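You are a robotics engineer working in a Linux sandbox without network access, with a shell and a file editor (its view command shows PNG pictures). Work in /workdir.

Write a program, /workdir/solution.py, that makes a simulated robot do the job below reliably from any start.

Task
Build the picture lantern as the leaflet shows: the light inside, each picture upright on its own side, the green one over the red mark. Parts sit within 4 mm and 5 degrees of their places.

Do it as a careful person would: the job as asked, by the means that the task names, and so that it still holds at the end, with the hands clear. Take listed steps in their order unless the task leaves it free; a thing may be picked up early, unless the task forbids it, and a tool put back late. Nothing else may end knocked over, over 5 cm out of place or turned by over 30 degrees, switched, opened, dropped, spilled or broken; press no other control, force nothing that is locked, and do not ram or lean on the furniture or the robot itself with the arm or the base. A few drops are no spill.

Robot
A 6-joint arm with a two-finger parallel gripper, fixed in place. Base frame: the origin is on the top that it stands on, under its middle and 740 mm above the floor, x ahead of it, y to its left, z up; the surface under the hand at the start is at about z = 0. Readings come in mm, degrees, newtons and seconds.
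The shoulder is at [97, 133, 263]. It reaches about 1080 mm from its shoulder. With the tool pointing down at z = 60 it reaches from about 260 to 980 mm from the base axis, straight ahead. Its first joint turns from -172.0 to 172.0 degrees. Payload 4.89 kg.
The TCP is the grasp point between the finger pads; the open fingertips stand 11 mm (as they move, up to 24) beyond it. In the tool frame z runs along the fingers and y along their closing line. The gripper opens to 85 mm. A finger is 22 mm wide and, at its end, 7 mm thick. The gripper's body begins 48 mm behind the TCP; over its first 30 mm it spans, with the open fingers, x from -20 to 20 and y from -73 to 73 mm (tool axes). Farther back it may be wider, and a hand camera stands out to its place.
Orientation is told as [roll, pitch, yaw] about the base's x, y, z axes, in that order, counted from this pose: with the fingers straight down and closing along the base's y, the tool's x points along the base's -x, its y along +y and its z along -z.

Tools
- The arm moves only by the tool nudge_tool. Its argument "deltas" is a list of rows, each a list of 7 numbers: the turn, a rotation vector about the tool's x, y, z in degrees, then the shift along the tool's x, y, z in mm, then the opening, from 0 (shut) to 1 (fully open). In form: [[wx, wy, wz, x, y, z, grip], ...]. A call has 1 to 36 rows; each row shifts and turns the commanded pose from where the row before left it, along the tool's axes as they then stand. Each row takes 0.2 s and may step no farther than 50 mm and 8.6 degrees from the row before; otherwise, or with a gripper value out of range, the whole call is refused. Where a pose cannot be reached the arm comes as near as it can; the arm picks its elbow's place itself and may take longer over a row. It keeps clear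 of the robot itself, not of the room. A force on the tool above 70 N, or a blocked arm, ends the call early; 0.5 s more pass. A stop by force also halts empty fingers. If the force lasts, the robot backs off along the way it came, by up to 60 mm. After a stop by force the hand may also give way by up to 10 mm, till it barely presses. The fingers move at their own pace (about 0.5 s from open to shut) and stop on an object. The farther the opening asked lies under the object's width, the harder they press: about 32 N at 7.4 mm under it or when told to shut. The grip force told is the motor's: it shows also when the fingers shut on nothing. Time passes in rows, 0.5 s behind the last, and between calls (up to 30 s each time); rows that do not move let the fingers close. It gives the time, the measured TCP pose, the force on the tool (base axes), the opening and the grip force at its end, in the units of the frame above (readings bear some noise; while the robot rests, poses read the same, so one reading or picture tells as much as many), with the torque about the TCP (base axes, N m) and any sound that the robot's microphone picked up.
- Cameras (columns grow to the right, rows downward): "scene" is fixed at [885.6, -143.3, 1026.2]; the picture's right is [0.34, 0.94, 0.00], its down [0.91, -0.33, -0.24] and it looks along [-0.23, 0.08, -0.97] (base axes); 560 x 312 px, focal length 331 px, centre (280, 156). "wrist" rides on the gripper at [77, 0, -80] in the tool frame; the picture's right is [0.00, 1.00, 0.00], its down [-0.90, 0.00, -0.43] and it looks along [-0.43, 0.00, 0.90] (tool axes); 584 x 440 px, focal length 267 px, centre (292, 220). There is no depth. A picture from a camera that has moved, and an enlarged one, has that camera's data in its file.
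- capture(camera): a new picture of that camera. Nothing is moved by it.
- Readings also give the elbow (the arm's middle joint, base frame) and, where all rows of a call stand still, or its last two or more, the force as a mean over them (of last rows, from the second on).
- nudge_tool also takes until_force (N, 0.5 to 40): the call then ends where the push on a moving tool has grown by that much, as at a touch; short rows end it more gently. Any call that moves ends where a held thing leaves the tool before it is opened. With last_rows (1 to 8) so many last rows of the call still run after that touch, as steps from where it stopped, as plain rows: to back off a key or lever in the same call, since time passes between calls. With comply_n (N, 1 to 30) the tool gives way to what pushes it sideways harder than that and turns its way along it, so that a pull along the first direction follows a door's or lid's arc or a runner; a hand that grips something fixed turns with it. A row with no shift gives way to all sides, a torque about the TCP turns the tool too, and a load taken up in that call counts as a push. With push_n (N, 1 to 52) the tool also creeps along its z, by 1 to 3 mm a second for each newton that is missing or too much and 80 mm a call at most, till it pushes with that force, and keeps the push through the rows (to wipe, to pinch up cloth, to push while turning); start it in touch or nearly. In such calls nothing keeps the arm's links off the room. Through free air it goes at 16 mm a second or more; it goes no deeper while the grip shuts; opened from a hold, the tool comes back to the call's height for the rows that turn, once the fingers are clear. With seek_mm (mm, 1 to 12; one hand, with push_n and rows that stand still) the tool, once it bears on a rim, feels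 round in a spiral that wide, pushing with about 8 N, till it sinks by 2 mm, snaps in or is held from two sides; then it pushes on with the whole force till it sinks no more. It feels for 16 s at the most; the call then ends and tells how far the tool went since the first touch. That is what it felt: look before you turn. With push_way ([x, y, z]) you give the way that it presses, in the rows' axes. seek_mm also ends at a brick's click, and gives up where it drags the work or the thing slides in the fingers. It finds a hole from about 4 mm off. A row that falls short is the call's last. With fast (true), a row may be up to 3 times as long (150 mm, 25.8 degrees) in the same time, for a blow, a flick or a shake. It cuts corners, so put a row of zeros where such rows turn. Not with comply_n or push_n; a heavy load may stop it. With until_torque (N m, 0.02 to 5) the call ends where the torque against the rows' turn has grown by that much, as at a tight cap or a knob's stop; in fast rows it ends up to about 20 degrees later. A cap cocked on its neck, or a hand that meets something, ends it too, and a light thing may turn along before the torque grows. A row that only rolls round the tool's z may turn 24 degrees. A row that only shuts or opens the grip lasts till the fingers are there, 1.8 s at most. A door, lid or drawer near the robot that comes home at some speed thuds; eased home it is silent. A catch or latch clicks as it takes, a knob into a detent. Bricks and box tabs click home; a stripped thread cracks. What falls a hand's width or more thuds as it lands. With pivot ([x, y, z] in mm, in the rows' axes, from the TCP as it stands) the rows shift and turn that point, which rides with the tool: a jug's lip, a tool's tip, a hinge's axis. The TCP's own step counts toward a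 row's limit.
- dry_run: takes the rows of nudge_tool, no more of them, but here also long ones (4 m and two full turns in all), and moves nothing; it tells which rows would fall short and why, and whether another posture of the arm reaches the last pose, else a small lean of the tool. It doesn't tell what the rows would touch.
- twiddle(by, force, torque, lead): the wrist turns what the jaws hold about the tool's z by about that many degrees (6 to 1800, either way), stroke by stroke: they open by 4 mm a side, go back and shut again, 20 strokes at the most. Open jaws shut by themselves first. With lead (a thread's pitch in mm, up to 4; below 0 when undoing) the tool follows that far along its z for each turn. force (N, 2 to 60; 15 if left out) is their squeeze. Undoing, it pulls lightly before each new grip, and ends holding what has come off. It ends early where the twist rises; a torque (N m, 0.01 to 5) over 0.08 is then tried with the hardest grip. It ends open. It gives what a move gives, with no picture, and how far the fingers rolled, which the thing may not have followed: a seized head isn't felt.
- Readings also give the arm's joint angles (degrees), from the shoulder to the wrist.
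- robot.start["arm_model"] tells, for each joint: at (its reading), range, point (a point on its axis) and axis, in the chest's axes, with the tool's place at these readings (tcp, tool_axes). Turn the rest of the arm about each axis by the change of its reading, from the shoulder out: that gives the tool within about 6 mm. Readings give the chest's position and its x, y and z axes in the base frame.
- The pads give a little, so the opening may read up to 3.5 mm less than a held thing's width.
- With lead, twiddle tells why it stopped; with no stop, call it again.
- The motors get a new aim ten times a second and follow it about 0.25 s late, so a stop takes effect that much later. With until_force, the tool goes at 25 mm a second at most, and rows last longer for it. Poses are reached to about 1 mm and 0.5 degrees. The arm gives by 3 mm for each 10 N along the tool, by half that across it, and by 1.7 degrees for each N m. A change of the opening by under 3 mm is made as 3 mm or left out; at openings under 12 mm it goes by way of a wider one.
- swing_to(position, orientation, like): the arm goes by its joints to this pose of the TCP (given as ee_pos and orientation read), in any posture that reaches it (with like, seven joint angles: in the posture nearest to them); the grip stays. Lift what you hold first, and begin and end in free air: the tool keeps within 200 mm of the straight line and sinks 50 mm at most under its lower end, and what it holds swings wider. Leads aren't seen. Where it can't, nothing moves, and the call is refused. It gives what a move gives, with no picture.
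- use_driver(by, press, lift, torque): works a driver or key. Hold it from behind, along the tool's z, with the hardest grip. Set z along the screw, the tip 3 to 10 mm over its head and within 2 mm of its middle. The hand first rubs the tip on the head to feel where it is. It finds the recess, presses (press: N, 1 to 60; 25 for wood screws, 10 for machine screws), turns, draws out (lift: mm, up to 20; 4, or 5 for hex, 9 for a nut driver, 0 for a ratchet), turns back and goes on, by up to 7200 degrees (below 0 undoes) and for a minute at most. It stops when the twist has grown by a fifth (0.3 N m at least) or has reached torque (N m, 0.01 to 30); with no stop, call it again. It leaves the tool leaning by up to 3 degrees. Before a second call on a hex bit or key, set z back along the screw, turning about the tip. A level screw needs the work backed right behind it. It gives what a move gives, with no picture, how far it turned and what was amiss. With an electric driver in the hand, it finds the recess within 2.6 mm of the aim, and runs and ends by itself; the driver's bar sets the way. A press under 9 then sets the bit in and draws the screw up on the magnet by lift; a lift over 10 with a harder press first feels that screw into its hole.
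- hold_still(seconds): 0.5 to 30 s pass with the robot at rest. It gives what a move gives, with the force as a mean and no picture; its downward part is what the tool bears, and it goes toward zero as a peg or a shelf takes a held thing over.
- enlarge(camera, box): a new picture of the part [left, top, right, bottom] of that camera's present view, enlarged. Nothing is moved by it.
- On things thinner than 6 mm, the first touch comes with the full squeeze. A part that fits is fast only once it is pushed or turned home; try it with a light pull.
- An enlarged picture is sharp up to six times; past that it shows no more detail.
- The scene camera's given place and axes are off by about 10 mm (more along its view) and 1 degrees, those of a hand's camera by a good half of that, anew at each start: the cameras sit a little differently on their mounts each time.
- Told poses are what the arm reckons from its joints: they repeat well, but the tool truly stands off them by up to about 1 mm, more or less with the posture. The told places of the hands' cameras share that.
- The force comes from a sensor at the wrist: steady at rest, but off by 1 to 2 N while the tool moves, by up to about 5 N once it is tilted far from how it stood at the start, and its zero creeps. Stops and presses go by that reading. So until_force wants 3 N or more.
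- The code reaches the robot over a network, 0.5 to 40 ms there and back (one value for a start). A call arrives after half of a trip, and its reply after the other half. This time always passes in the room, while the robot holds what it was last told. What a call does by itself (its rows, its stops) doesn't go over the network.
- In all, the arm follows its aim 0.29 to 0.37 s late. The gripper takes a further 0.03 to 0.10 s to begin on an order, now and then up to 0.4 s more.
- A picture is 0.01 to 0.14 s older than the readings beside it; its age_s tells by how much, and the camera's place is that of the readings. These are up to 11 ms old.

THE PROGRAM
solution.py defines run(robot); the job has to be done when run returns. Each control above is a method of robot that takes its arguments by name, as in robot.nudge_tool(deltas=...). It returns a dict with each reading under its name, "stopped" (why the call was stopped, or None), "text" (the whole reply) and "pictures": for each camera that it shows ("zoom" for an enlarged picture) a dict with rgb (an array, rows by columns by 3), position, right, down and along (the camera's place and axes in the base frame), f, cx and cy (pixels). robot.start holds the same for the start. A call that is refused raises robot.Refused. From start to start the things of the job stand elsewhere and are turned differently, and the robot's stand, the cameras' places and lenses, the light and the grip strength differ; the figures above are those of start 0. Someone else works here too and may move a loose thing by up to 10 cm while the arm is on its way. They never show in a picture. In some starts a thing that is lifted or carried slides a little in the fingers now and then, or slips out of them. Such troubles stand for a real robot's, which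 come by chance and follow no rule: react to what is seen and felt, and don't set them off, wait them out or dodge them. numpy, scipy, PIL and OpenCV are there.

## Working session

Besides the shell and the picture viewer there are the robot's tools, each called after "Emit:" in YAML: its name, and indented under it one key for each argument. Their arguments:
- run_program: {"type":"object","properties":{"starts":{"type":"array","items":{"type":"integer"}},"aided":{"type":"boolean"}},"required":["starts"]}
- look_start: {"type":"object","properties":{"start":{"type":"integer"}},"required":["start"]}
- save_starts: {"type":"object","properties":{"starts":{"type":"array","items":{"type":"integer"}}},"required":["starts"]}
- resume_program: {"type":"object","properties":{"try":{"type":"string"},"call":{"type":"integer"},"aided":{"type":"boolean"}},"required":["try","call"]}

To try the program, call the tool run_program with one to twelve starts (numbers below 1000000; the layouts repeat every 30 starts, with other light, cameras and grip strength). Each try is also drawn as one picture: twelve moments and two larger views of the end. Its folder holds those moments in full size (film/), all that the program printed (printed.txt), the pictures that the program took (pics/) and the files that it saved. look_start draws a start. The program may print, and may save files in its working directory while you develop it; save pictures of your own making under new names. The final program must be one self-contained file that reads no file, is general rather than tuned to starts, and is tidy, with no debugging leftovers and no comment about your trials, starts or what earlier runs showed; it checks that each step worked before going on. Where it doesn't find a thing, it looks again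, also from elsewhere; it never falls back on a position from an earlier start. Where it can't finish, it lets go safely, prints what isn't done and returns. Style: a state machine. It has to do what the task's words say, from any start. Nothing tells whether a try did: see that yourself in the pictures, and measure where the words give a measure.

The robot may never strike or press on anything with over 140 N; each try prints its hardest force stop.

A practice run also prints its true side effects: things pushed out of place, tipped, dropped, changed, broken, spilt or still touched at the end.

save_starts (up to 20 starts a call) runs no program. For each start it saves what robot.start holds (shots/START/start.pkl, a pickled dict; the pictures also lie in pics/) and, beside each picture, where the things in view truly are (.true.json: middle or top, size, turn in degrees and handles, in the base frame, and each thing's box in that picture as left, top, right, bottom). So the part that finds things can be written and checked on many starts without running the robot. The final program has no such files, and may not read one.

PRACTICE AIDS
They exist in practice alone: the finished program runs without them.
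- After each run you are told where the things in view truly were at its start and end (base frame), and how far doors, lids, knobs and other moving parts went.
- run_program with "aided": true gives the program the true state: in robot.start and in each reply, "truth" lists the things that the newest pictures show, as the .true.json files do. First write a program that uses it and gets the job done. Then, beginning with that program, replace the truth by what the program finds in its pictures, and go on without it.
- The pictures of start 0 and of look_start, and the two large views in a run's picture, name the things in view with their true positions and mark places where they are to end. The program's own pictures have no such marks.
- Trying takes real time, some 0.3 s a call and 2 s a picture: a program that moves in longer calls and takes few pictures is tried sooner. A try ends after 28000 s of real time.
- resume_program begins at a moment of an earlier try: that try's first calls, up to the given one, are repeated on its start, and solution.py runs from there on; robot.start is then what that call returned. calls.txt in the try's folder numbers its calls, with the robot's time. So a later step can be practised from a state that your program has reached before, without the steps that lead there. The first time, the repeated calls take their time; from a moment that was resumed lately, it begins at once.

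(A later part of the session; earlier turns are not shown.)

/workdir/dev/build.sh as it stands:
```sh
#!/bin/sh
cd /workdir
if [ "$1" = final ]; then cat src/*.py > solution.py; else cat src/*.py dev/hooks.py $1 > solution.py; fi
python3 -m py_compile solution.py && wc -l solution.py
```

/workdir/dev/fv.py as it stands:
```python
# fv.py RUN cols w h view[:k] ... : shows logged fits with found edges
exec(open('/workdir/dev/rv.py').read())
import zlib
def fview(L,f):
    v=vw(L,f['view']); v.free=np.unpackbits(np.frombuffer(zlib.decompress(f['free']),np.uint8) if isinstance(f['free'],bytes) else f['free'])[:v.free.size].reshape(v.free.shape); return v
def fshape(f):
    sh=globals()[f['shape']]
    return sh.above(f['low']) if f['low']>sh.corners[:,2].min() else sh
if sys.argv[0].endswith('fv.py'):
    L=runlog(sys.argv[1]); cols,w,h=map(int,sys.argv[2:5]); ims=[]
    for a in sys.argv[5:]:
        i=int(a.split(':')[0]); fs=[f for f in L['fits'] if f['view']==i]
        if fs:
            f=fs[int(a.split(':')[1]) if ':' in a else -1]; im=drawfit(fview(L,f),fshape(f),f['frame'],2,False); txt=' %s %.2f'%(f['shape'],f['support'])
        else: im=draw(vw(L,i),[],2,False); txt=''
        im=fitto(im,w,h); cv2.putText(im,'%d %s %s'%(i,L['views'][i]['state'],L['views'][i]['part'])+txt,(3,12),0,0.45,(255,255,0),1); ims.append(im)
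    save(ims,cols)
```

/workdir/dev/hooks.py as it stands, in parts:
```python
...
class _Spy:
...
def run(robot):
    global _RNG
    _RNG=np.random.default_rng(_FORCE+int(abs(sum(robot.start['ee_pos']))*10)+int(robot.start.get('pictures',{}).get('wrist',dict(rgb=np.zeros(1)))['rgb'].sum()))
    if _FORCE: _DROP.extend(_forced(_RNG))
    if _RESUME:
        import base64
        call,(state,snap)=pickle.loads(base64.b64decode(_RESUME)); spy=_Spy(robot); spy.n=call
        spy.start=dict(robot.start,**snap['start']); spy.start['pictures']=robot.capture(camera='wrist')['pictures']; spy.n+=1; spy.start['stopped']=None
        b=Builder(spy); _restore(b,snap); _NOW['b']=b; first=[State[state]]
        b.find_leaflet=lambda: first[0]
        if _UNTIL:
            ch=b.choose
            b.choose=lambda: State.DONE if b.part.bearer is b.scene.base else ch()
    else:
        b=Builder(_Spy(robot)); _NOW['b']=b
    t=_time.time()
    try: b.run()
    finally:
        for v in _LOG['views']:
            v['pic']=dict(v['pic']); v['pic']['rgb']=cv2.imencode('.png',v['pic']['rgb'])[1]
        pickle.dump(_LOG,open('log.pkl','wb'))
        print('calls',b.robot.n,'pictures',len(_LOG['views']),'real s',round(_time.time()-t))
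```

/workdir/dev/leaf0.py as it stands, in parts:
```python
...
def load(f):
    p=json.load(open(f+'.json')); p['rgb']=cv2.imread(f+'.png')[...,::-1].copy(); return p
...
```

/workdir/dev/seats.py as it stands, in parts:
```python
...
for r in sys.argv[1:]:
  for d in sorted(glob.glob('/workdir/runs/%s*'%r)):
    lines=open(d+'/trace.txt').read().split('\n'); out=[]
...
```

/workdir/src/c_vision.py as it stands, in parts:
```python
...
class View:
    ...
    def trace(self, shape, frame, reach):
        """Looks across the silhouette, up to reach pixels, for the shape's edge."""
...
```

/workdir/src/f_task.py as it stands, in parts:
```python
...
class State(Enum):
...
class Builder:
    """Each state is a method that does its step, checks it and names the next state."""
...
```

```bash
cd /workdir && sed -n 14,52p runs/017_start42/trace.txt | cut -c1-230; python3 dev/fv2.py 3 520 390 017_start42:3 017_start42:4 017_start42:5 017_start42:6 017_start42:7 017_start42:8 017_start42:9 017_start42:10 017_start42:11
```

```text
      merits 0.75 0.76 0.75 0.76 0.75 0.76 0.75 0.75 0.78 0.76 0.68 0.69 0.29 0.51
  #258 9 rows  [728.6 129.8 201.6] [ -0.1   0.2 109.9] F [-1.   0.4  0.1] op 85.3 t 405  
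  #261 17 rows  [720.6 136.  201.5] [-0.2  0.1  0.3] F [ 0.   0.  -0.1] op 85.3 t 409  
  #264 17 rows  [729.3 141.  201.7] [   0.    -0.3 -109.8] F [ 0.2 -0.5 -0.9] op 85.3 t 413  
    fit v6 PANEL seen 1.00 sup 0.31 mer 0.72 d [-2.1 -0.2  0.7 -1.8  0.5 -1.3] at [695.4 104.4   3.9] yaw 132.9 tilt 90.6
      merits 0.70 0.70 0.70 0.70 0.69 0.68 0.69 0.69 0.71 0.67 0.72 0.72 -0.00 0.00
  !! Trouble('it was not found')
RECOVER green picture call 265
CHOOSE green picture call 265
SEARCH green picture call 265
  #267 19 rows  [521.2 226.2 511.2] [  0.1  -4.3 -40. ] F [0.  0.7 0. ] op 85.3 t 419  
    fit v9 BASE seen 0.35 sup 0.73 mer 0.47 d [1.2 0.9 0.  0.  0.  0.1] at [546.   49.9   0. ] yaw 72.1 tilt 0.0
    fit v9 TRAY seen 1.00 sup 1.00 mer 0.95 d [ 0.  0.  0.  0.  0. -0.] at [759.2 240.7   0. ] yaw 42.8 tilt 0.0
  #270 13 rows  [582.3 109.7 407.8] [   0.    -0.2 -120.1] F [ 1.2 -0.4  0.5] op 85.3 t 422  
  #273 17 rows  [476.1  62.5 407.7] [  0.1   0.  -10.4] F [-0.5  1.4  0.2] op 85.3 t 427  
  #276 17 rows  [557.9 -20.7 407.6] [ 0.   0.2 99.7] F [-0.4  0.5  0.7] op 85.3 t 431  
    fit v10 PANEL seen 1.00 sup 0.63 mer 1.01 d [ 0.7 -1.5  4.6 -2.  -0.6  1.9] at [764.5 105.1   4.1] yaw -137.1 tilt 89.5
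      merits 0.77 0.81 0.80 0.79 0.79 1.01 0.81 0.81 1.00 0.82 0.80 0.91 0.13 0.58
  #279 10 rows  [735.8 133.  202. ] [  0.1   0.2 110.2] F [-0.2 -0.3  0.6] op 85.3 t 436  
  #282 17 rows  [727.7 139.  202.1] [-0.1  0.1  0.6] F [-0.2  0.2  0.8] op 85.3 t 440  
  #285 17 rows  [736.  144.1 202.1] [   0.    -0.2 -109.6] F [ 0.5 -0.1  0.4] op 85.3 t 444  
    fit v13 PANEL seen 1.00 sup 0.30 mer 0.75 d [-2.   0.5  0.4 -0.1  0.4 -1.4] at [695.3 104.    4.8] yaw 133.0 tilt 90.4
      merits 0.72 0.71 0.73 0.73 0.71 0.69 0.59 0.73 0.75 0.73 0.73 0.73 -0.00 0.00
  !! Trouble('it was not found')
RECOVER green picture call 286
CHOOSE green picture call 286
SEARCH green picture call 286
  #288 19 rows  [521.1 225.7 511.4] [  0.   -4.1 -40.2] F [ 0.4 -0.2 -1. ] op 85.3 t 451  
    fit v16 BASE seen 0.39 sup 0.67 mer 0.44 d [1.2 0.7 0.  0.  0.  0.1] at [546.2  49.8   0. ] yaw 72.1 tilt 0.0
    fit v16 TRAY seen 1.00 sup 1.00 mer 0.94 d [0.2 0.  0.  0.  0.  0. ] at [759.3 240.8   0. ] yaw 42.9 tilt 0.0
  #291 11 rows  [773.5 310.1 407.5] [   0.1    0.  -101.5] F [0.  0.2 0. ] op 85.3 t 454  
  #294 17 rows  [688.7 230.6 407.6] [ 0.1 -0.2  8.4] F [1.  0.1 0.1] op 85.3 t 458  
  #297 17 rows  [792.4 178.3 408.3] [  0.2  -0.1 118.4] F [-0.5  0.8 -0.3] op 85.3 t 462  
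    fit v17 PANEL seen 1.00 sup 0.57 mer 0.94 d [ 3.  -2.2  0.9 -2.   0.3  0.8] at [802.1 327.    0.7] yaw 41.5 tilt 87.0
      merits 0.84 0.94 0.89 0.89 0.82 0.88 0.93 0.64 0.69 0.68 0.71 0.70 0.20 0.78
  #300 8 rows  [835.2 288.3 200.7] [  0.    0.  121.4] F [ 0.1 -0.3  0.2] op 85.3 t 467  
  #303 17 rows  [825.7 293.  200.5] [-0.2  0.  11.6] F [ 1.4  0.9 -0.1] op 85.3 t 471  
  #306 17 rows  [833.6 300.  200.3] [ -0.1   0.1 -98.3] F [-0.2  0.3 -0.1] op 85.3 t 475  
    fit v20 PANEL seen 1.00 sup 0.38 mer 0.78 d [ 2.8 -5.8 -0.1  5.4  2.1 -2. ] at [803.2 321.2   3.7] yaw 44.9 tilt 96.3
```

View /workdir/dev/m.png

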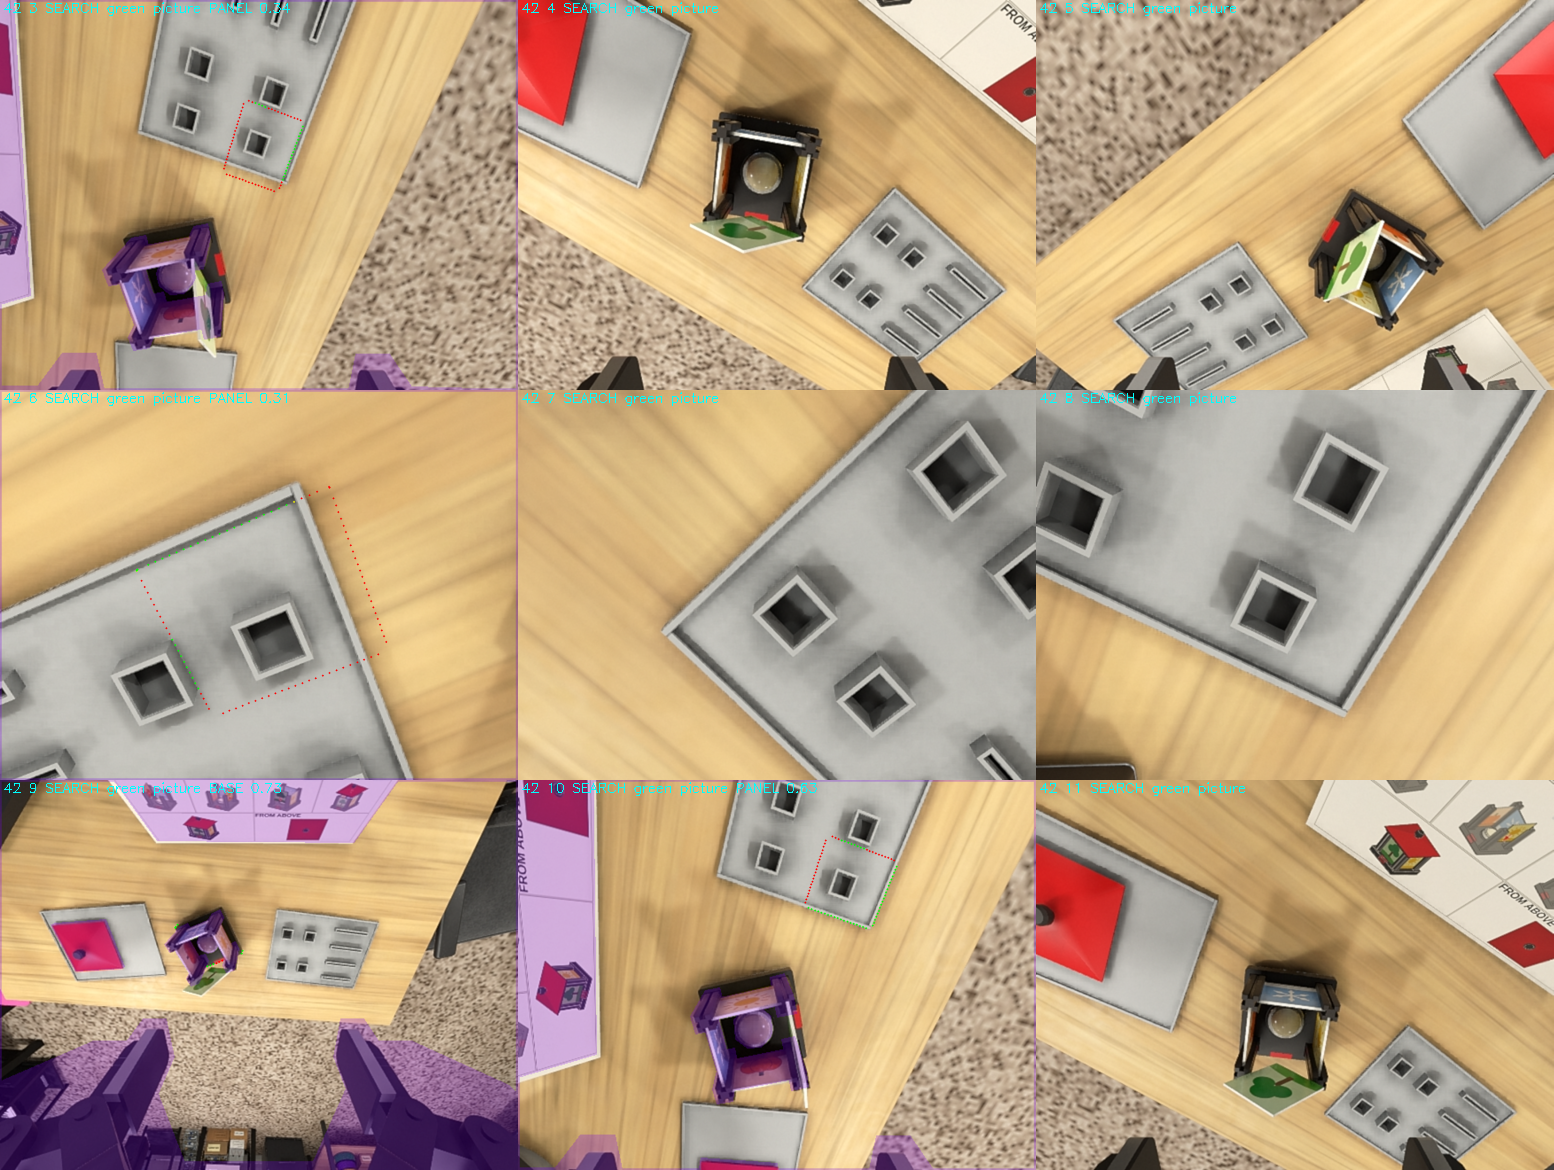

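```bash
cd /workdir && sed -n 1,12p runs/017_start42/trace.txt | cut -c1-230; sed -n 238,250p runs/017_start42/calls.txt | cut -c1-150; python3 - <<'E'
import pickle
L=pickle.load(open('/workdir/runs/016_start42/log.pkl','rb')); print({k:v[0] for k,v in L['snaps'].items()})
E
```

```text
APPROACH green picture call 241
  #243 13 rows  [692.1 -11.5 174.3] [  0.6  45.  -43.3] F [ 2.1 -1.3  2.3] op 85.3 t 383  
    fit v1 PANEL seen 1.00 sup 0.00 mer 0.00 d [ 0.  0.  0. -0.  0. -0.] at [637.4  43.3   2.2] yaw 46.3 tilt 90.4
      merits 0.00 0.00
  grip [ 0.  17.  78.7] slant in part 45 slant 45 twist 17
SEARCH green picture call 244
  #246 18 rows  [519.3 226.4 510.9] [ -0.2  -4.3 -39.8] F [0.3 0.6 0.7] op 85.3 t 388  
    fit v2 BASE seen 0.35 sup 0.73 mer 0.49 d [1.  1.2 0.  0.  0.  0. ] at [545.7  49.8   0. ] yaw 72.1 tilt 0.0
    fit v2 TRAY seen 1.00 sup 1.00 mer 0.94 d [-0.3  0.4  0.   0.   0.   0. ] at [758.7 240.7   0. ] yaw 42.9 tilt 0.0
  #249 13 rows  [671.1 105.8 407. ] [  -0.1    0.1 -119.1] F [0.1 0.  0.8] op 85.3 t 391  
  #252 17 rows  [566.9  55.  407.3] [-0.1  0.1 -8.9] F [0.2 0.2 0.4] op 85.3 t 395  
  #255 17 rows  [650.4 -25.7 407.7] [ -0.1   0.1 101.1] F [0.7 1.1 0.6] op 85.3 t 399  
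238 375.2 s dry_run
239 379.3 s nudge_tool
240 379.3 s enlarge
241 379.3 s capture
242 380.1 s dry_run
243 383.3 s nudge_tool
244 383.3 s enlarge
245 383.4 s dry_run
246 387.6 s nudge_tool
247 387.6 s capture
248 387.6 s dry_run
249 390.9 s nudge_tool
250 390.9 s enlarge
{219: 'SEARCH', 240: 'APPROACH', 251: 'CARRY', 253: 'RECOVER', 254: 'CARRY', 256: 'RECOVER', 258: 'RECOVER', 260: 'RECOVER', 262: 'RECOVER', 264: 'RECOVER', 266: 'RECOVER'}
```

```bash
cd /workdir && echo "_FORCE=1" > dev/force.py && python3 - <<'E'
p='/workdir/dev/hooks.py'; s=open(p).read()
s=s.replace("        b=Builder(_Spy(robot)); _NOW['b']=b\n","        b=Builder(_Spy(robot)); _NOW['b']=b\n    if _FORCE:\n        at=b.after_trouble\n        b.after_trouble=lambda st,tr: (at(st,tr),State.GIVE_UP)[1] if b.troubles[st,b.part]>=2 and st in (State.SEARCH,State.APPROACH,State.LAY_DOWN) else at(st,tr)\n")
open(p,'w').write(s)
E
dev/build.sh dev/force.py
```

```text
1696 solution.py
```

Emit:
run_program:
  starts: [60,61,62,63,64,65,66,67,68,69,70,71]
  aided: true

```text
start 60: the program ran to its end; ended at 837 s after 537 calls; force stops 0; side effects: none; picture: runs/018_start60/film.png
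truly, at the start (base frame, mm): lantern base middle [600.0, -44.0, 17.0], turned 39.0 degrees; puck light middle [696.0, -160.0, 13.0], turned -117.0 degrees; lantern roof middle [309.0, -262.0, 34.0], turned 37.0 degrees; grooved post middle [679.0, 156.0, 64.0], turned 45.0 degrees; picture panel middle [809.0, 253.0, 49.0], turned 45.0 degrees; grooved post middle [720.0, 197.0, 64.0], turned 45.0 degrees; picture panel middle [874.0, 188.0, 49.0], turned 45.0 degrees; grooved post middle [742.0, 92.0, 64.0], turned 45.0 degrees; picture panel middle [776.0, 286.0, 49.0], turned 45.0 degrees; grooved post middle [783.0, 133.0, 64.0], turned 45.0 degrees; picture panel middle [840.0, 222.0, 49.0], turned 45.0 degrees; leaflet middle [394.0, 178.0, 133.0], turned 40.0 degrees; lantern panel tray middle [778.0, 191.0, 11.0], turned 45.0 degrees
truly, at the end (base frame, mm): lantern base middle [600.0, -44.0, 17.0], turned 39.0 degrees; puck light middle [599.0, -44.0, 39.0], turned -108.0 degrees; lantern roof middle [309.0, -262.0, 34.0], turned 37.0 degrees; grooved post middle [593.0, -107.0, 66.0], turned -51.0 degrees; picture panel middle [571.0, -9.0, 71.0], turned -141.0 degrees; grooved post middle [663.0, -50.0, 66.0], turned -51.0 degrees; picture panel middle [564.0, -72.0, 71.0], turned -51.0 degrees; grooved post middle [536.0, -38.0, 66.0], turned -141.0 degrees; picture panel middle [634.0, -15.0, 71.0], turned 129.0 degrees; grooved post middle [606.0, 19.0, 66.0], turned 129.0 degrees; picture panel middle [619.0, -192.0, 2.0], turned 66.0 degrees; leaflet middle [385.0, 188.0, 133.0], turned 40.0 degrees
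CARRY (post 1): a move ended early (forced drop)
CARRY (post 1): a move ended early (stopped in row 17: the held thing left the tool; the commanded pose is now the measured one)
CARRY (orange picture): a move ended early (stopped in row 13: the held thing left the tool; the commanded pose is now the measured one)
SEAT (orange picture): it stopped 64 mm over its seat
CARRY (yellow picture): a move ended early (forced drop)
CARRY (green picture): a move ended early (forced drop)
CARRY (green picture): the base is not in sight
CARRY (green picture): the base is not in sight
CARRY (green picture): the base is not in sight
CARRY (green picture): the base is not in sight
CARRY (green picture): the base is not in sight
CARRY (green picture): the base is not in sight
CARRY (green picture): the base is not in sight
Not done: green picture, roof.
calls 537 pictures 143 real s 897

start 61: the program ran to its end; ended at 303 s after 174 calls; force stops 0; side effects: none; picture: runs/018_start61/film.png
truly, at the start (base frame, mm): lantern base middle [589.0, 12.0, 17.0], turned 34.0 degrees; puck light middle [689.0, -153.0, 13.0], turned -67.0 degrees; lantern roof middle [321.0, -252.0, 34.0], turned 38.0 degrees; grooved post middle [691.0, 164.0, 64.0], turned 45.0 degrees; picture panel middle [821.0, 262.0, 49.0], turned 45.0 degrees; grooved post middle [732.0, 205.0, 64.0], turned 45.0 degrees; picture panel middle [886.0, 197.0, 49.0], turned 45.0 degrees; grooved post middle [755.0, 101.0, 64.0], turned 45.0 degrees; picture panel middle [788.0, 295.0, 49.0], turned 45.0 degrees; grooved post middle [796.0, 142.0, 64.0], turned 45.0 degrees; picture panel middle [852.0, 231.0, 49.0], turned 45.0 degrees; leaflet middle [371.0, 157.0, 133.0], turned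 51.0 degrees; label printer lid middle [172.0, 577.0, 279.0], turned to -0.0 degrees (shut 0.0, open 92.0); label printer middle [145.0, 601.0, 195.0], turned -135.0 degrees; lantern panel tray middle [790.0, 200.0, 11.0], turned 45.0 degrees; ink pad middle [403.0, 743.0, 128.0], turned -135.0 degrees
truly, at the end (base frame, mm): lantern base middle [589.0, 12.0, 17.0], turned 34.0 degrees; puck light middle [589.0, 12.0, 39.0], turned -48.0 degrees; lantern roof middle [321.0, -252.0, 34.0], turned 38.0 degrees; grooved post middle [577.0, -51.0, 66.0], turned -56.0 degrees; picture panel middle [821.0, 262.0, 49.0], turned 45.0 degrees; grooved post middle [733.0, 204.0, 64.0], turned 45.0 degrees; picture panel middle [887.0, 197.0, 49.0], turned 45.0 degrees; grooved post middle [526.0, 24.0, 66.0], turned -146.0 degrees; picture panel middle [789.0, 294.0, 49.0], turned 45.0 degrees; grooved post middle [762.0, 195.0, 14.0], turned -100.0 degrees; picture panel middle [853.0, 230.0, 49.0], turned 45.0 degrees; label printer lid middle [172.0, 577.0, 279.0], turned to -0.0 degrees (shut 0.0, open 92.0); leaflet middle [368.0, 159.0, 133.0], turned 51.0 degrees; label printer middle [145.0, 601.0, 195.0], turned -135.0 degrees
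truly, parts that move: label printer lid turns from 0 (shut) to 92 (open) degrees: -0 at the start, -0 to -0 on the way, -0 at the end
CARRY (post 3): a move ended early (forced drop)
SEARCH (post 3): it was not found
SEARCH (post 3): it was not found
SEARCH (post 3): it was not found
Not done: post 3, post 4, blue picture, orange picture, yellow picture, green picture, roof.
calls 174 pictures 47 real s 343

start 62: the program ran to its end; ended at 433 s after 268 calls; force stops 0; side effects: none; picture: runs/018_start62/film.png
truly, at the start (base frame, mm): lantern base middle [562.0, -37.0, 17.0], turned 65.0 degrees; puck light middle [354.0, -204.0, 17.0], turned 62.0 degrees; lantern roof middle [269.0, -296.0, 34.0], turned 40.0 degrees; grooved post middle [652.0, 122.0, 64.0], turned 48.0 degrees; picture panel middle [776.0, 227.0, 49.0], turned 48.0 degrees; grooved post middle [690.0, 165.0, 64.0], turned 48.0 degrees; picture panel middle [845.0, 166.0, 49.0], turned 48.0 degrees; grooved post middle [719.0, 62.0, 64.0], turned 48.0 degrees; picture panel middle [741.0, 258.0, 49.0], turned 48.0 degrees; grooved post middle [758.0, 106.0, 64.0], turned 48.0 degrees; picture panel middle [809.0, 198.0, 49.0], turned 48.0 degrees; leaflet middle [358.0, 181.0, 133.0], turned 53.0 degrees; lantern panel tray middle [749.0, 163.0, 11.0], turned 48.0 degrees
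truly, at the end (base frame, mm): lantern base middle [562.0, -37.0, 17.0], turned 65.0 degrees; puck light middle [562.0, -37.0, 39.0], turned 158.0 degrees; lantern roof middle [269.0, -296.0, 34.0], turned 40.0 degrees; grooved post middle [584.0, -97.0, 66.0], turned -25.0 degrees; picture panel middle [793.0, 211.0, 38.0], turned 138.0 degrees; grooved post middle [621.0, -15.0, 66.0], turned -25.0 degrees; picture panel middle [844.0, 167.0, 49.0], turned 48.0 degrees; grooved post middle [502.0, -59.0, 66.0], turned -115.0 degrees; picture panel middle [741.0, 259.0, 49.0], turned 48.0 degrees; grooved post middle [539.0, 23.0, 66.0], turned 155.0 degrees; picture panel middle [809.0, 197.0, 49.0], turned 48.0 degrees; label printer lid middle [137.0, 542.0, 279.0], turned to -0.0 degrees (shut 0.0, open 92.0); leaflet middle [354.0, 184.0, 133.0], turned 52.0 degrees; label printer middle [109.0, 566.0, 195.0], turned -135.0 degrees
truly, parts that move: label printer lid turns from 0 (shut) to 92 (open) degrees: -0 at the start, -0 to -0 on the way, -0 at the end
CARRY (post 1): a move ended early (forced drop)
CARRY (blue picture): a move ended early (forced drop)
SEARCH (blue picture): it was not found
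SEARCH (blue picture): it was not found
APPROACH (blue picture): there is no way to take it
SEARCH (blue picture): it was not found
Not done: blue picture, orange picture, yellow picture, green picture, roof.
calls 268 pictures 70 real s 478

start 63: the program ran to its end; ended at 428 s after 257 calls; force stops 0; side effects: none; picture: runs/018_start63/film.png
truly, at the start (base frame, mm): lantern base middle [605.0, 10.0, 17.0], turned 42.0 degrees; puck light middle [634.0, -188.0, 13.0], turned 104.0 degrees; lantern roof middle [341.0, -279.0, 34.0], turned 62.0 degrees; grooved post middle [700.0, 178.0, 64.0], turned 48.0 degrees; picture panel middle [824.0, 283.0, 49.0], turned 48.0 degrees; grooved post middle [739.0, 221.0, 64.0], turned 48.0 degrees; picture panel middle [893.0, 222.0, 49.0], turned 48.0 degrees; grooved post middle [768.0, 118.0, 64.0], turned 48.0 degrees; picture panel middle [790.0, 314.0, 49.0], turned 48.0 degrees; grooved post middle [806.0, 162.0, 64.0], turned 48.0 degrees; picture panel middle [857.0, 254.0, 49.0], turned 48.0 degrees; label printer lid middle [172.0, 577.0, 279.0], turned to -0.0 degrees (shut 0.0, open 92.0); leaflet middle [374.0, 169.0, 133.0], turned 39.0 degrees; label printer middle [145.0, 601.0, 195.0], turned -135.0 degrees
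truly, at the end (base frame, mm): lantern base middle [605.0, 10.0, 17.0], turned 42.0 degrees; puck light middle [604.0, 10.0, 39.0], turned 116.0 degrees; lantern roof middle [341.0, -279.0, 34.0], turned 62.0 degrees; grooved post middle [602.0, -54.0, 66.0], turned -48.0 degrees; picture panel middle [833.0, 254.0, 38.0], turned 139.0 degrees; grooved post middle [668.0, 7.0, 66.0], turned -48.0 degrees; picture panel middle [895.0, 221.0, 49.0], turned 49.0 degrees; grooved post middle [541.0, 13.0, 66.0], turned -138.0 degrees; picture panel middle [791.0, 313.0, 49.0], turned 49.0 degrees; grooved post middle [607.0, 73.0, 66.0], turned 42.0 degrees; picture panel middle [861.0, 252.0, 49.0], turned 49.0 degrees; leaflet middle [369.0, 175.0, 133.0], turned 39.0 degrees; label printer lid middle [172.0, 577.0, 279.0], turned to -0.0 degrees (shut 0.0, open 92.0); label printer middle [145.0, 601.0, 195.0], turned -135.0 degrees
truly, parts that move: label printer lid turns from 0 (shut) to 92 (open) degrees: -0 at the start, -0 to -0 on the way, -0 at the end
CARRY (post 3): a move ended early (forced drop)
CARRY (blue picture): a move ended early (forced drop)
APPROACH (blue picture): there is no way to take it
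APPROACH (blue picture): there is no way to take it
APPROACH (blue picture): there is no way to take it
Not done: blue picture, orange picture, yellow picture, green picture, roof.
calls 257 pictures 67 real s 460

start 64: the program ran to its end; ended at 592 s after 390 calls; force stops 0; side effects: none; picture: runs/018_start64/film.png
truly, at the start (base frame, mm): lantern base middle [682.0, 62.0, 17.0], turned 81.0 degrees; puck light middle [711.0, -133.0, 13.0], turned 92.0 degrees; lantern roof middle [411.0, -199.0, 34.0], turned 46.0 degrees; grooved post middle [755.0, 234.0, 64.0], turned 43.0 degrees; picture panel middle [889.0, 326.0, 49.0], turned 43.0 degrees; grooved post middle [798.0, 273.0, 64.0], turned 43.0 degrees; picture panel middle [952.0, 259.0, 49.0], turned 43.0 degrees; grooved post middle [816.0, 168.0, 64.0], turned 43.0 degrees; picture panel middle [858.0, 360.0, 49.0], turned 43.0 degrees; grooved post middle [859.0, 207.0, 64.0], turned 43.0 degrees; picture panel middle [919.0, 294.0, 49.0], turned 43.0 degrees; leaflet middle [454.0, 234.0, 133.0], turned 39.0 degrees; lantern panel tray middle [856.0, 265.0, 11.0], turned 43.0 degrees
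truly, at the end (base frame, mm): lantern base middle [682.0, 62.0, 17.0], turned 81.0 degrees; puck light middle [682.0, 62.0, 39.0], turned 113.0 degrees; lantern roof middle [411.0, -199.0, 34.0], turned 46.0 degrees; grooved post middle [719.0, 10.0, 66.0], turned -9.0 degrees; picture panel middle [637.0, 70.0, 71.0], turned 81.0 degrees; grooved post middle [734.0, 99.0, 66.0], turned -9.0 degrees; picture panel middle [676.0, 18.0, 71.0], turned -9.0 degrees; grooved post middle [630.0, 25.0, 66.0], turned -99.0 degrees; picture panel middle [690.0, 107.0, 71.0], turned -9.0 degrees; grooved post middle [645.0, 113.0, 66.0], turned 81.0 degrees; picture panel middle [650.0, -89.0, 2.0], turned -98.0 degrees; lantern roof tray middle [442.0, -167.0, 5.0], turned 46.0 degrees; leaflet middle [454.0, 234.0, 133.0], turned 39.0 degrees; lantern panel tray middle [854.0, 268.0, 11.0], turned 42.0 degrees
CARRY (post 4): a move ended early (forced drop)
CARRY (blue picture): a move ended early (forced drop)
CARRY (green picture): a move ended early (forced drop)
CARRY (green picture): the base is not in sight
CARRY (green picture): the base is not in sight
CARRY (green picture): the base is not in sight
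CARRY (green picture): the base is not in sight
CARRY (green picture): the base is not in sight
CARRY (green picture): the base is not in sight
CARRY (green picture): the base is not in sight
Not done: green picture, roof.
calls 390 pictures 102 real s 666

start 65: the program ran to its end; ended at 511 s after 308 calls; force stops 0; side effects: none; picture: runs/018_start65/film.png
truly, at the start (base frame, mm): lantern base middle [604.0, 51.0, 17.0], turned 53.0 degrees; puck light middle [454.0, -134.0, 17.0], turned 64.0 degrees; lantern roof middle [330.0, -197.0, 34.0], turned 35.0 degrees; grooved post middle [679.0, 226.0, 64.0], turned 45.0 degrees; picture panel middle [809.0, 324.0, 49.0], turned 45.0 degrees; grooved post middle [720.0, 267.0, 64.0], turned 45.0 degrees; picture panel middle [874.0, 259.0, 49.0], turned 45.0 degrees; grooved post middle [742.0, 163.0, 64.0], turned 45.0 degrees; picture panel middle [776.0, 357.0, 49.0], turned 45.0 degrees; grooved post middle [783.0, 204.0, 64.0], turned 45.0 degrees; picture panel middle [840.0, 293.0, 49.0], turned 45.0 degrees; lantern roof tray middle [366.0, -171.0, 5.0], turned 35.0 degrees
truly, at the end (base frame, mm): lantern base middle [604.0, 51.0, 17.0], turned 53.0 degrees; puck light middle [604.0, 52.0, 39.0], turned 57.0 degrees; lantern roof middle [330.0, -197.0, 34.0], turned 35.0 degrees; grooved post middle [612.0, -12.0, 66.0], turned 53.0 degrees; picture panel middle [776.0, 239.0, 18.0], turned 41.0 degrees; grooved post middle [667.0, 60.0, 66.0], turned -37.0 degrees; picture panel middle [874.0, 259.0, 49.0], turned 45.0 degrees; grooved post middle [541.0, 43.0, 66.0], turned -127.0 degrees; picture panel middle [776.0, 357.0, 49.0], turned 45.0 degrees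; grooved post middle [596.0, 114.0, 66.0], turned 52.0 degrees; picture panel middle [842.0, 291.0, 49.0], turned 45.0 degrees; leaflet middle [398.0, 259.0, 133.0], turned 34.0 degrees
CARRY (post 2): a move ended early (forced drop)
SEARCH (post 2): it was not found
SEAT (post 2): it stopped 19 mm over its seat
SEAT (post 3): it stopped 20 mm over its seat
CARRY (blue picture): a move ended early (forced drop)
APPROACH (blue picture): there is no way to take it
APPROACH (blue picture): there is no way to take it
APPROACH (blue picture): there is no way to take it
Not done: blue picture, orange picture, yellow picture, green picture, roof.
calls 308 pictures 77 real s 554

start 66: the program ran to its end; ended at 318 s after 184 calls; force stops 0; side effects: none; picture: runs/018_start66/film.png
truly, at the start (base frame, mm): lantern base middle [598.0, 7.0, 17.0], turned 16.0 degrees; puck light middle [436.0, -32.0, 13.0], turned 150.0 degrees; lantern roof middle [317.0, -245.0, 34.0], turned 48.0 degrees; grooved post middle [679.0, 156.0, 64.0], turned 45.0 degrees; picture panel middle [809.0, 253.0, 49.0], turned 45.0 degrees; grooved post middle [720.0, 197.0, 64.0], turned 45.0 degrees; picture panel middle [874.0, 188.0, 49.0], turned 45.0 degrees; grooved post middle [742.0, 92.0, 64.0], turned 45.0 degrees; picture panel middle [776.0, 286.0, 49.0], turned 45.0 degrees; grooved post middle [783.0, 133.0, 64.0], turned 45.0 degrees; picture panel middle [840.0, 222.0, 49.0], turned 45.0 degrees; leaflet middle [397.0, 194.0, 133.0], turned 41.0 degrees; lantern panel tray middle [778.0, 191.0, 11.0], turned 45.0 degrees; lantern roof tray middle [347.0, -211.0, 5.0], turned 48.0 degrees
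truly, at the end (base frame, mm): lantern base middle [598.0, 7.0, 17.0], turned 16.0 degrees; puck light middle [598.0, 7.0, 39.0], turned 166.0 degrees; lantern roof middle [317.0, -245.0, 34.0], turned 48.0 degrees; grooved post middle [568.0, -49.0, 66.0], turned -74.0 degrees; picture panel middle [810.0, 254.0, 49.0], turned 45.0 degrees; grooved post middle [721.0, 197.0, 64.0], turned 45.0 degrees; picture panel middle [876.0, 189.0, 49.0], turned 45.0 degrees; grooved post middle [542.0, 37.0, 66.0], turned 106.0 degrees; picture panel middle [777.0, 286.0, 49.0], turned 45.0 degrees; grooved post middle [769.0, 111.0, 27.0], turned 69.0 degrees; picture panel middle [842.0, 222.0, 49.0], turned 45.0 degrees; leaflet middle [390.0, 202.0, 133.0], turned 41.0 degrees
CARRY (post 3): a move ended early (forced drop)
APPROACH (post 3): there is no way to take it
APPROACH (post 3): there is no way to take it
APPROACH (post 3): there is no way to take it
Not done: post 3, post 4, blue picture, orange picture, yellow picture, green picture, roof.
calls 184 pictures 51 real s 358

start 67: the program ran to its end; ended at 1430 s after 752 calls; force stops 0; side effects: none; picture: runs/018_start67/film.png
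truly, at the start (base frame, mm): lantern base middle [598.0, 86.0, 17.0], turned 75.0 degrees; puck light middle [462.0, -60.0, 17.0], turned 4.0 degrees; lantern roof middle [365.0, -145.0, 34.0], turned 50.0 degrees; grooved post middle [737.0, 300.0, 64.0], turned 38.0 degrees; picture panel middle [878.0, 381.0, 49.0], turned 38.0 degrees; grooved post middle [782.0, 335.0, 64.0], turned 38.0 degrees; picture panel middle [934.0, 309.0, 49.0], turned 38.0 degrees; grooved post middle [792.0, 229.0, 64.0], turned 38.0 degrees; picture panel middle [849.0, 417.0, 49.0], turned 38.0 degrees; grooved post middle [838.0, 265.0, 64.0], turned 38.0 degrees; picture panel middle [905.0, 346.0, 49.0], turned 38.0 degrees; leaflet middle [446.0, 316.0, 133.0], turned 51.0 degrees; lantern panel tray middle [839.0, 323.0, 11.0], turned 38.0 degrees
truly, at the end (base frame, mm): lantern base middle [598.0, 86.0, 17.0], turned 75.0 degrees; puck light middle [598.0, 86.0, 39.0], turned -25.0 degrees; lantern roof middle [365.0, -145.0, 34.0], turned 50.0 degrees; grooved post middle [630.0, 31.0, 66.0], turned -14.0 degrees; picture panel middle [626.0, -125.0, 2.0], turned 79.0 degrees; grooved post middle [653.0, 118.0, 66.0], turned -15.0 degrees; picture panel middle [938.0, 306.0, 49.0], turned 39.0 degrees; grooved post middle [544.0, 54.0, 66.0], turned -105.0 degrees; picture panel middle [850.0, 414.0, 49.0], turned 39.0 degrees; grooved post middle [566.0, 141.0, 66.0], turned 76.0 degrees; picture panel middle [909.0, 341.0, 49.0], turned 39.0 degrees; lantern roof tray middle [394.0, -111.0, 5.0], turned 50.0 degrees
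CARRY (post 3): a move ended early (forced drop)
CARRY (blue picture): a move ended early (forced drop)
APPROACH (blue picture): there is no headway
APPROACH (blue picture): there is no headway
APPROACH (blue picture): there is no headway
Not done: blue picture, orange picture, yellow picture, green picture, roof.
calls 752 pictures 119 real s 1470

start 68: the program ran to its end; ended at 559 s after 346 calls; force stops 0; side effects: none; picture: runs/018_start68/film.png
truly, at the start (base frame, mm): lantern base middle [467.0, -297.0, 17.0], turned 23.0 degrees; puck light middle [652.0, -485.0, 13.0], turned 73.0 degrees; lantern roof middle [139.0, -298.0, 34.0], turned -4.0 degrees; grooved post middle [697.0, -276.0, 64.0], turned 1.0 degrees; picture panel middle [858.0, -295.0, 49.0], turned 1.0 degrees; grooved post middle [755.0, -275.0, 64.0], turned 1.0 degrees; picture panel middle [860.0, -387.0, 49.0], turned 1.0 degrees; grooved post middle [699.0, -366.0, 64.0], turned 1.0 degrees; picture panel middle [857.0, -249.0, 49.0], turned 1.0 degrees; grooved post middle [757.0, -365.0, 64.0], turned 1.0 degrees; picture panel middle [859.0, -339.0, 49.0], turned 1.0 degrees; leaflet middle [517.0, -22.0, 133.0], turned 7.0 degrees; label printer middle [628.0, 422.0, 195.0], turned 180.0 degrees
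truly, at the end (base frame, mm): lantern base middle [467.0, -297.0, 17.0], turned 23.0 degrees; puck light middle [467.0, -297.0, 39.0], turned 67.0 degrees; lantern roof middle [139.0, -298.0, 34.0], turned -4.0 degrees; grooved post middle [443.0, -356.0, 66.0], turned -67.0 degrees; picture panel middle [449.0, -256.0, 71.0], turned -157.0 degrees; grooved post middle [526.0, -320.0, 66.0], turned -67.0 degrees; picture panel middle [426.0, -315.0, 71.0], turned -67.0 degrees; grooved post middle [408.0, -273.0, 66.0], turned -157.0 degrees; picture panel middle [509.0, -280.0, 71.0], turned 114.0 degrees; grooved post middle [490.0, -238.0, 66.0], turned 24.0 degrees; picture panel middle [1081.0, -272.0, 2.0], turned 148.0 degrees; leaflet middle [517.0, -15.0, 133.0], turned 7.0 degrees; label printer middle [628.0, 422.0, 195.0], turned 180.0 degrees
CARRY (post 4): a move ended early (forced drop)
CARRY (orange picture): a move ended early (forced drop)
CARRY (green picture): a move ended early (forced drop)
SEARCH (green picture): it was not found
SEARCH (green picture): it was not found
SEARCH (green picture): it was not found
Not done: green picture, roof.
calls 346 pictures 86 real s 620

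start 69: the program ran to its end; ended at 730 s after 479 calls; force stops 0; side effects: none; picture: runs/018_start69/film.png
truly, at the start (base frame, mm): lantern base middle [620.0, -24.0, 17.0], turned 58.0 degrees; puck light middle [455.0, 1.0, 13.0], turned 44.0 degrees; lantern roof middle [338.0, -258.0, 34.0], turned 39.0 degrees; grooved post middle [693.0, 177.0, 64.0], turned 42.0 degrees; picture panel middle [828.0, 268.0, 49.0], turned 42.0 degrees; grooved post middle [736.0, 216.0, 64.0], turned 42.0 degrees; picture panel middle [890.0, 200.0, 49.0], turned 42.0 degrees; grooved post middle [754.0, 110.0, 64.0], turned 42.0 degrees; picture panel middle [797.0, 302.0, 49.0], turned 42.0 degrees; grooved post middle [797.0, 149.0, 64.0], turned 42.0 degrees; picture panel middle [858.0, 235.0, 49.0], turned 42.0 degrees; leaflet middle [416.0, 204.0, 133.0], turned 45.0 degrees; lantern roof tray middle [372.0, -229.0, 5.0], turned 39.0 degrees
truly, at the end (base frame, mm): lantern base middle [620.0, -24.0, 17.0], turned 58.0 degrees; puck light middle [620.0, -24.0, 39.0], turned 41.0 degrees; lantern roof middle [338.0, -258.0, 34.0], turned 39.0 degrees; grooved post middle [635.0, -86.0, 66.0], turned -32.0 degrees; picture panel middle [582.0, -1.0, 71.0], turned -121.0 degrees; grooved post middle [682.0, -9.0, 66.0], turned -32.0 degrees; picture panel middle [597.0, -63.0, 71.0], turned 148.0 degrees; grooved post middle [558.0, -39.0, 66.0], turned -122.0 degrees; picture panel middle [644.0, 14.0, 71.0], turned 148.0 degrees; grooved post middle [605.0, 38.0, 66.0], turned 58.0 degrees; picture panel middle [559.0, 158.0, 2.0], turned -43.0 degrees; label printer lid middle [172.0, 577.0, 279.0], turned to -0.0 degrees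 (shut 0.0, open 92.0); leaflet middle [405.0, 213.0, 133.0], turned 44.0 degrees; label printer middle [145.0, 601.0, 195.0], turned -135.0 degrees
truly, parts that move: label printer lid turns from 0 (shut) to 92 (open) degrees: -0 at the start, -0 to -0 on the way, -0 at the end
CARRY (post 2): a move ended early (forced drop)
CARRY (orange picture): a move ended early (stopped in row 11: the held thing left the tool; the commanded pose is now the measured one)
SEAT (orange picture): it stopped 64 mm over its seat
CARRY (yellow picture): a move ended early (forced drop)
CARRY (green picture): a move ended early (forced drop)
CARRY (green picture): the base is not in sight
CARRY (green picture): the base is not in sight
CARRY (green picture): the base is not in sight
CARRY (green picture): the base is not in sight
CARRY (green picture): the base is not in sight
CARRY (green picture): the base is not in sight
CARRY (green picture): the base is not in sight
Not done: green picture, roof.
calls 479 pictures 127 real s 823

start 70: the program ran to its end; ended at 658 s after 404 calls; force stops 0; side effects: none; picture: runs/018_start70/film.png
truly, at the start (base frame, mm): lantern base middle [700.0, 55.0, 17.0], turned 48.0 degrees; puck light middle [734.0, -92.0, 13.0], turned 179.0 degrees; lantern roof middle [407.0, -192.0, 34.0], turned 39.0 degrees; grooved post middle [750.0, 226.0, 64.0], turned 45.0 degrees; picture panel middle [880.0, 324.0, 49.0], turned 45.0 degrees; grooved post middle [791.0, 267.0, 64.0], turned 45.0 degrees; picture panel middle [945.0, 259.0, 49.0], turned 45.0 degrees; grooved post middle [813.0, 163.0, 64.0], turned 45.0 degrees; picture panel middle [847.0, 356.0, 49.0], turned 45.0 degrees; grooved post middle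 [854.0, 204.0, 64.0], turned 45.0 degrees; picture panel middle [911.0, 293.0, 49.0], turned 45.0 degrees; leaflet middle [435.0, 231.0, 133.0], turned 47.0 degrees; lantern panel tray middle [849.0, 262.0, 11.0], turned 45.0 degrees
truly, at the end (base frame, mm): lantern base middle [700.0, 55.0, 17.0], turned 48.0 degrees; puck light middle [701.0, 54.0, 39.0], turned -179.0 degrees; lantern roof middle [407.0, -192.0, 34.0], turned 39.0 degrees; grooved post middle [704.0, -9.0, 66.0], turned -42.0 degrees; picture panel middle [667.0, 85.0, 71.0], turned -132.0 degrees; grooved post middle [764.0, 58.0, 66.0], turned -42.0 degrees; picture panel middle [670.0, 21.0, 71.0], turned -42.0 degrees; grooved post middle [637.0, 51.0, 66.0], turned -132.0 degrees; picture panel middle [731.0, 89.0, 71.0], turned 138.0 degrees; grooved post middle [697.0, 118.0, 66.0], turned 48.0 degrees; picture panel middle [964.0, 354.0, 11.0], turned -50.0 degrees; leaflet middle [426.0, 239.0, 133.0], turned 47.0 degrees; label printer middle [216.0, 672.0, 195.0], turned -135.0 degrees
CARRY (post 4): a move ended early (forced drop)
CARRY (orange picture): a move ended early (forced drop)
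CARRY (green picture): a move ended early (forced drop)
SEARCH (green picture): it was not found
SEARCH (green picture): it was not found
APPROACH (green picture): a move ended early (out of reach)
APPROACH (green picture): a move ended early (out of reach)
APPROACH (green picture): a move ended early (out of reach)
Not done: green picture, roof.
calls 404 pictures 100 real s 699

start 71: the program ran to its end; ended at 380 s after 228 calls; force stops 0; side effects: none; picture: runs/018_start71/film.png
truly, at the start (base frame, mm): lantern base middle [587.0, 69.0, 17.0], turned 27.0 degrees; puck light middle [726.0, 14.0, 13.0], turned 156.0 degrees; lantern roof middle [360.0, -163.0, 34.0], turned 45.0 degrees; grooved post middle [714.0, 262.0, 64.0], turned 45.0 degrees; picture panel middle [844.0, 359.0, 49.0], turned 45.0 degrees; grooved post middle [755.0, 303.0, 64.0], turned 45.0 degrees; picture panel middle [909.0, 294.0, 49.0], turned 45.0 degrees; grooved post middle [778.0, 198.0, 64.0], turned 45.0 degrees; picture panel middle [812.0, 392.0, 49.0], turned 45.0 degrees; grooved post middle [819.0, 239.0, 64.0], turned 45.0 degrees; picture panel middle [875.0, 328.0, 49.0], turned 45.0 degrees; leaflet middle [445.0, 248.0, 133.0], turned 45.0 degrees; label printer middle [180.0, 707.0, 195.0], turned -135.0 degrees
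truly, at the end (base frame, mm): lantern base middle [587.0, 69.0, 17.0], turned 28.0 degrees; puck light middle [587.0, 68.0, 39.0], turned 169.0 degrees; lantern roof middle [360.0, -163.0, 34.0], turned 45.0 degrees; grooved post middle [568.0, 8.0, 66.0], turned -62.0 degrees; picture panel middle [843.0, 360.0, 49.0], turned 45.0 degrees; grooved post middle [791.0, 227.0, 14.0], turned 42.0 degrees; picture panel middle [909.0, 294.0, 49.0], turned 45.0 degrees; grooved post middle [526.0, 88.0, 66.0], turned 118.0 degrees; picture panel middle [812.0, 392.0, 49.0], turned 45.0 degrees; grooved post middle [606.0, 130.0, 66.0], turned 28.0 degrees; picture panel middle [875.0, 329.0, 49.0], turned 45.0 degrees; leaflet middle [436.0, 256.0, 133.0], turned 44.0 degrees
CARRY (post 4): a move ended early (forced drop)
SEARCH (post 4): it was not found
SEARCH (post 4): it was not found
SEARCH (post 4): it was not found
Not done: post 4, blue picture, orange picture, yellow picture, green picture, roof.
calls 228 pictures 66 real s 417
```

```bash
cd /workdir && cat > dev/summ.py <<'E'
# summ.py RUNPREFIX : compact story of each recovery
import sys,glob,re
for d in sorted(glob.glob('/workdir/runs/%s*'%sys.argv[1])):
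    out=[];on=False
    for l in open(d+'/trace.txt'):
        m=re.match(r'([A-Z_]+) (.*) call (\d+)',l)
        if m:
            st,part,call=m.groups()
            if st=='SEARCH' and not on: on=True; out.append('\n   %s#%s'%(part,call))
            if on and st not in('RECOVER','CHOOSE'): out.append({'SEARCH':'S','APPROACH':'A','GRASP':'G','CARRY':'C','SEAT':'T','CHECK':'K','LAY_DOWN':'L'}.get(st,st))
            if on and st=='CHOOSE' and out[-1]=='K': on=False
            if st in('GIVE_UP',): on=False
        elif on and l.startswith('  !!'): out.append('!')
        elif on and l.startswith('  found'): out.append(re.sub(r' +',' ',l.split('spots')[0][8:]).replace('axis ','').strip())
    print(d[-7:],re.sub(r'(A ){4,}','A… ',re.sub(r'(C ! ){3,}','C!… ',' '.join(out))))
E
python3 dev/summ.py 018
```

```text
start60 
   post 1#71 S [743.6 91.7 63.4] [-0.0, 0.0, 1.0] A G C ! S [677.4 49.4 60. ] [0.0, -0.0, 1.0] A G C T K 
   orange picture#240 S [771.7 154.5 19.8] [-0.64, 0.7, -0.31] A G C L A G C T ! C T K 
   yellow picture#322 S [695.4 20.1 6.8] [0.84, 0.53, 0.1] A G C T K 
   green picture#377 S [828.1 70.9 9.9] [0.79, -0.6, -0.15] A G C L A S [ 621.6 -194.1 2.4] [0.92, -0.4, -0.0] A G C C C!… C C C C C C C C C!… GIVE_UP
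start61 
   post 3#102 S ! S ! S ! GIVE_UP
start62 
   post 1#60 S [717.6 62.5 63.8] [-0.0, -0.0, 1.0] A G C T K 
   blue picture#175 S ! S ! S [804.4 227.2 38.4] [-0.67, -0.75, 0.03] A ! S ! GIVE_UP
start63 
   post 3#112 S [807.6 163.6 63.1] [-0.0, -0.0, 1.0] A G C T K 
   blue picture#185 S [832.6 255.8 38.6] [0.66, 0.75, -0.01] A ! S [834.2 254.6 39.3] [0.66, 0.75, -0.0] A ! S [834.2 254.5 38.1] [0.66, 0.75, 0.01] A ! GIVE_UP
start64 
   post 4#115 S [795.3 275.3 63.2] [-0.0, -0.0, 1.0] A G C T K 
   blue picture#167 S [832.4 197.9 26.3] [-0.14, 0.96, -0.23] A S [829.9 216.6 21.4] [0.14, -0.96, 0.22] A G C T K 
   green picture#290 S [862.1 310.2 20.5] [-0.71, 0.71, -0.01] A G C L A G C ! C ! C C ! C C ! C C ! C C ! C ! GIVE_UP
start65 
   post 2#81 S ! S [590.8 186.8 17.2] [0.99, 0.13, 0.0] A G C T ! C L A G C T K 
   blue picture#236 S [775. 237.8 19. ] [0.63, -0.71, 0.31] A ! S [774.8 237.9 18.9] [0.63, -0.71, 0.31] A ! S [775.1 237.8 18.5] [0.63, -0.71, 0.31] A ! GIVE_UP
start66 
   post 3#112 S [769.9 109.3 21. ] [0.97, -0.2, -0.11] A ! S [769.9 109.5 20.8] [0.97, -0.2, -0.11] A ! S [769.7 109.6 21.2] [0.97, -0.2, -0.11] A ! GIVE_UP
start67 
   post 3#94 S [839.3 262.3 63.7] [-0.0, -0.0, 1.0] A G C T K 
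   blue picture#167 S [852.2 351.8 20.2] [0.65, 0.76, -0.01] A G C L A G C L A G C L A G C L A G C L A G C L A G C L A G C L A G C L A G C L A G C L A G C L A G C L A G C L A G C L A G C L A G C L A G C L A G C L A G C L A G C L A G C L A G C L A G C L A G C L A G C L A G C L A G C L A G C L S [ 625.8 -125.7 2. ] [0.98, -0.2, -0.0] S [ 626. -125.9 1.9] [0.98, -0.2, -0.0] GIVE_UP
start68 
   post 4#126 S [ 753.8 -272.6 63.7] [-0.0, 0.0, 1.0] A G C T K 
   orange picture#199 S [ 858.7 -381.3 49.4] [-0.0, 0.05, 1.0] A G C T K 
   green picture#272 S ! S ! S ! GIVE_UP
start69 
   post 2#84 S [693. 180.2 63.6] [-0.0, -0.0, 1.0] A G C T K 
   orange picture#200 S [894.1 138.9 8.7] [0.59, -0.8, -0.13] A G C L A G C T ! C T K 
   yellow picture#283 S [790.1 303.9 54.7] [-0.08, -0.14, 0.99] A G C T K 
   green picture#335 S [664.6 92.4 7.8] [-1.0, 0.0, -0.06] A G C L A G C C C C C C C C C C C ! C ! C C C ! C ! C C!… GIVE_UP
start70 
   post 4#130 S [788.5 270.3 63.7] [-0.0, -0.0, 1.0] A G C T K 
   orange picture#205 S [938. 260.6 54.2] [-0.05, -0.08, 1.0] A G C T K 
   green picture#278 S ! S ! S [962.4 355.1 12. ] [0.75, 0.63, -0.22] A ! S [962.3 355. 12.2] [0.75, 0.62, -0.22] A ! S [962.4 355. 12.1] [0.75, 0.63, -0.22] A ! GIVE_UP
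start71 
   post 4#156 S ! S ! S ! GIVE_UP
```

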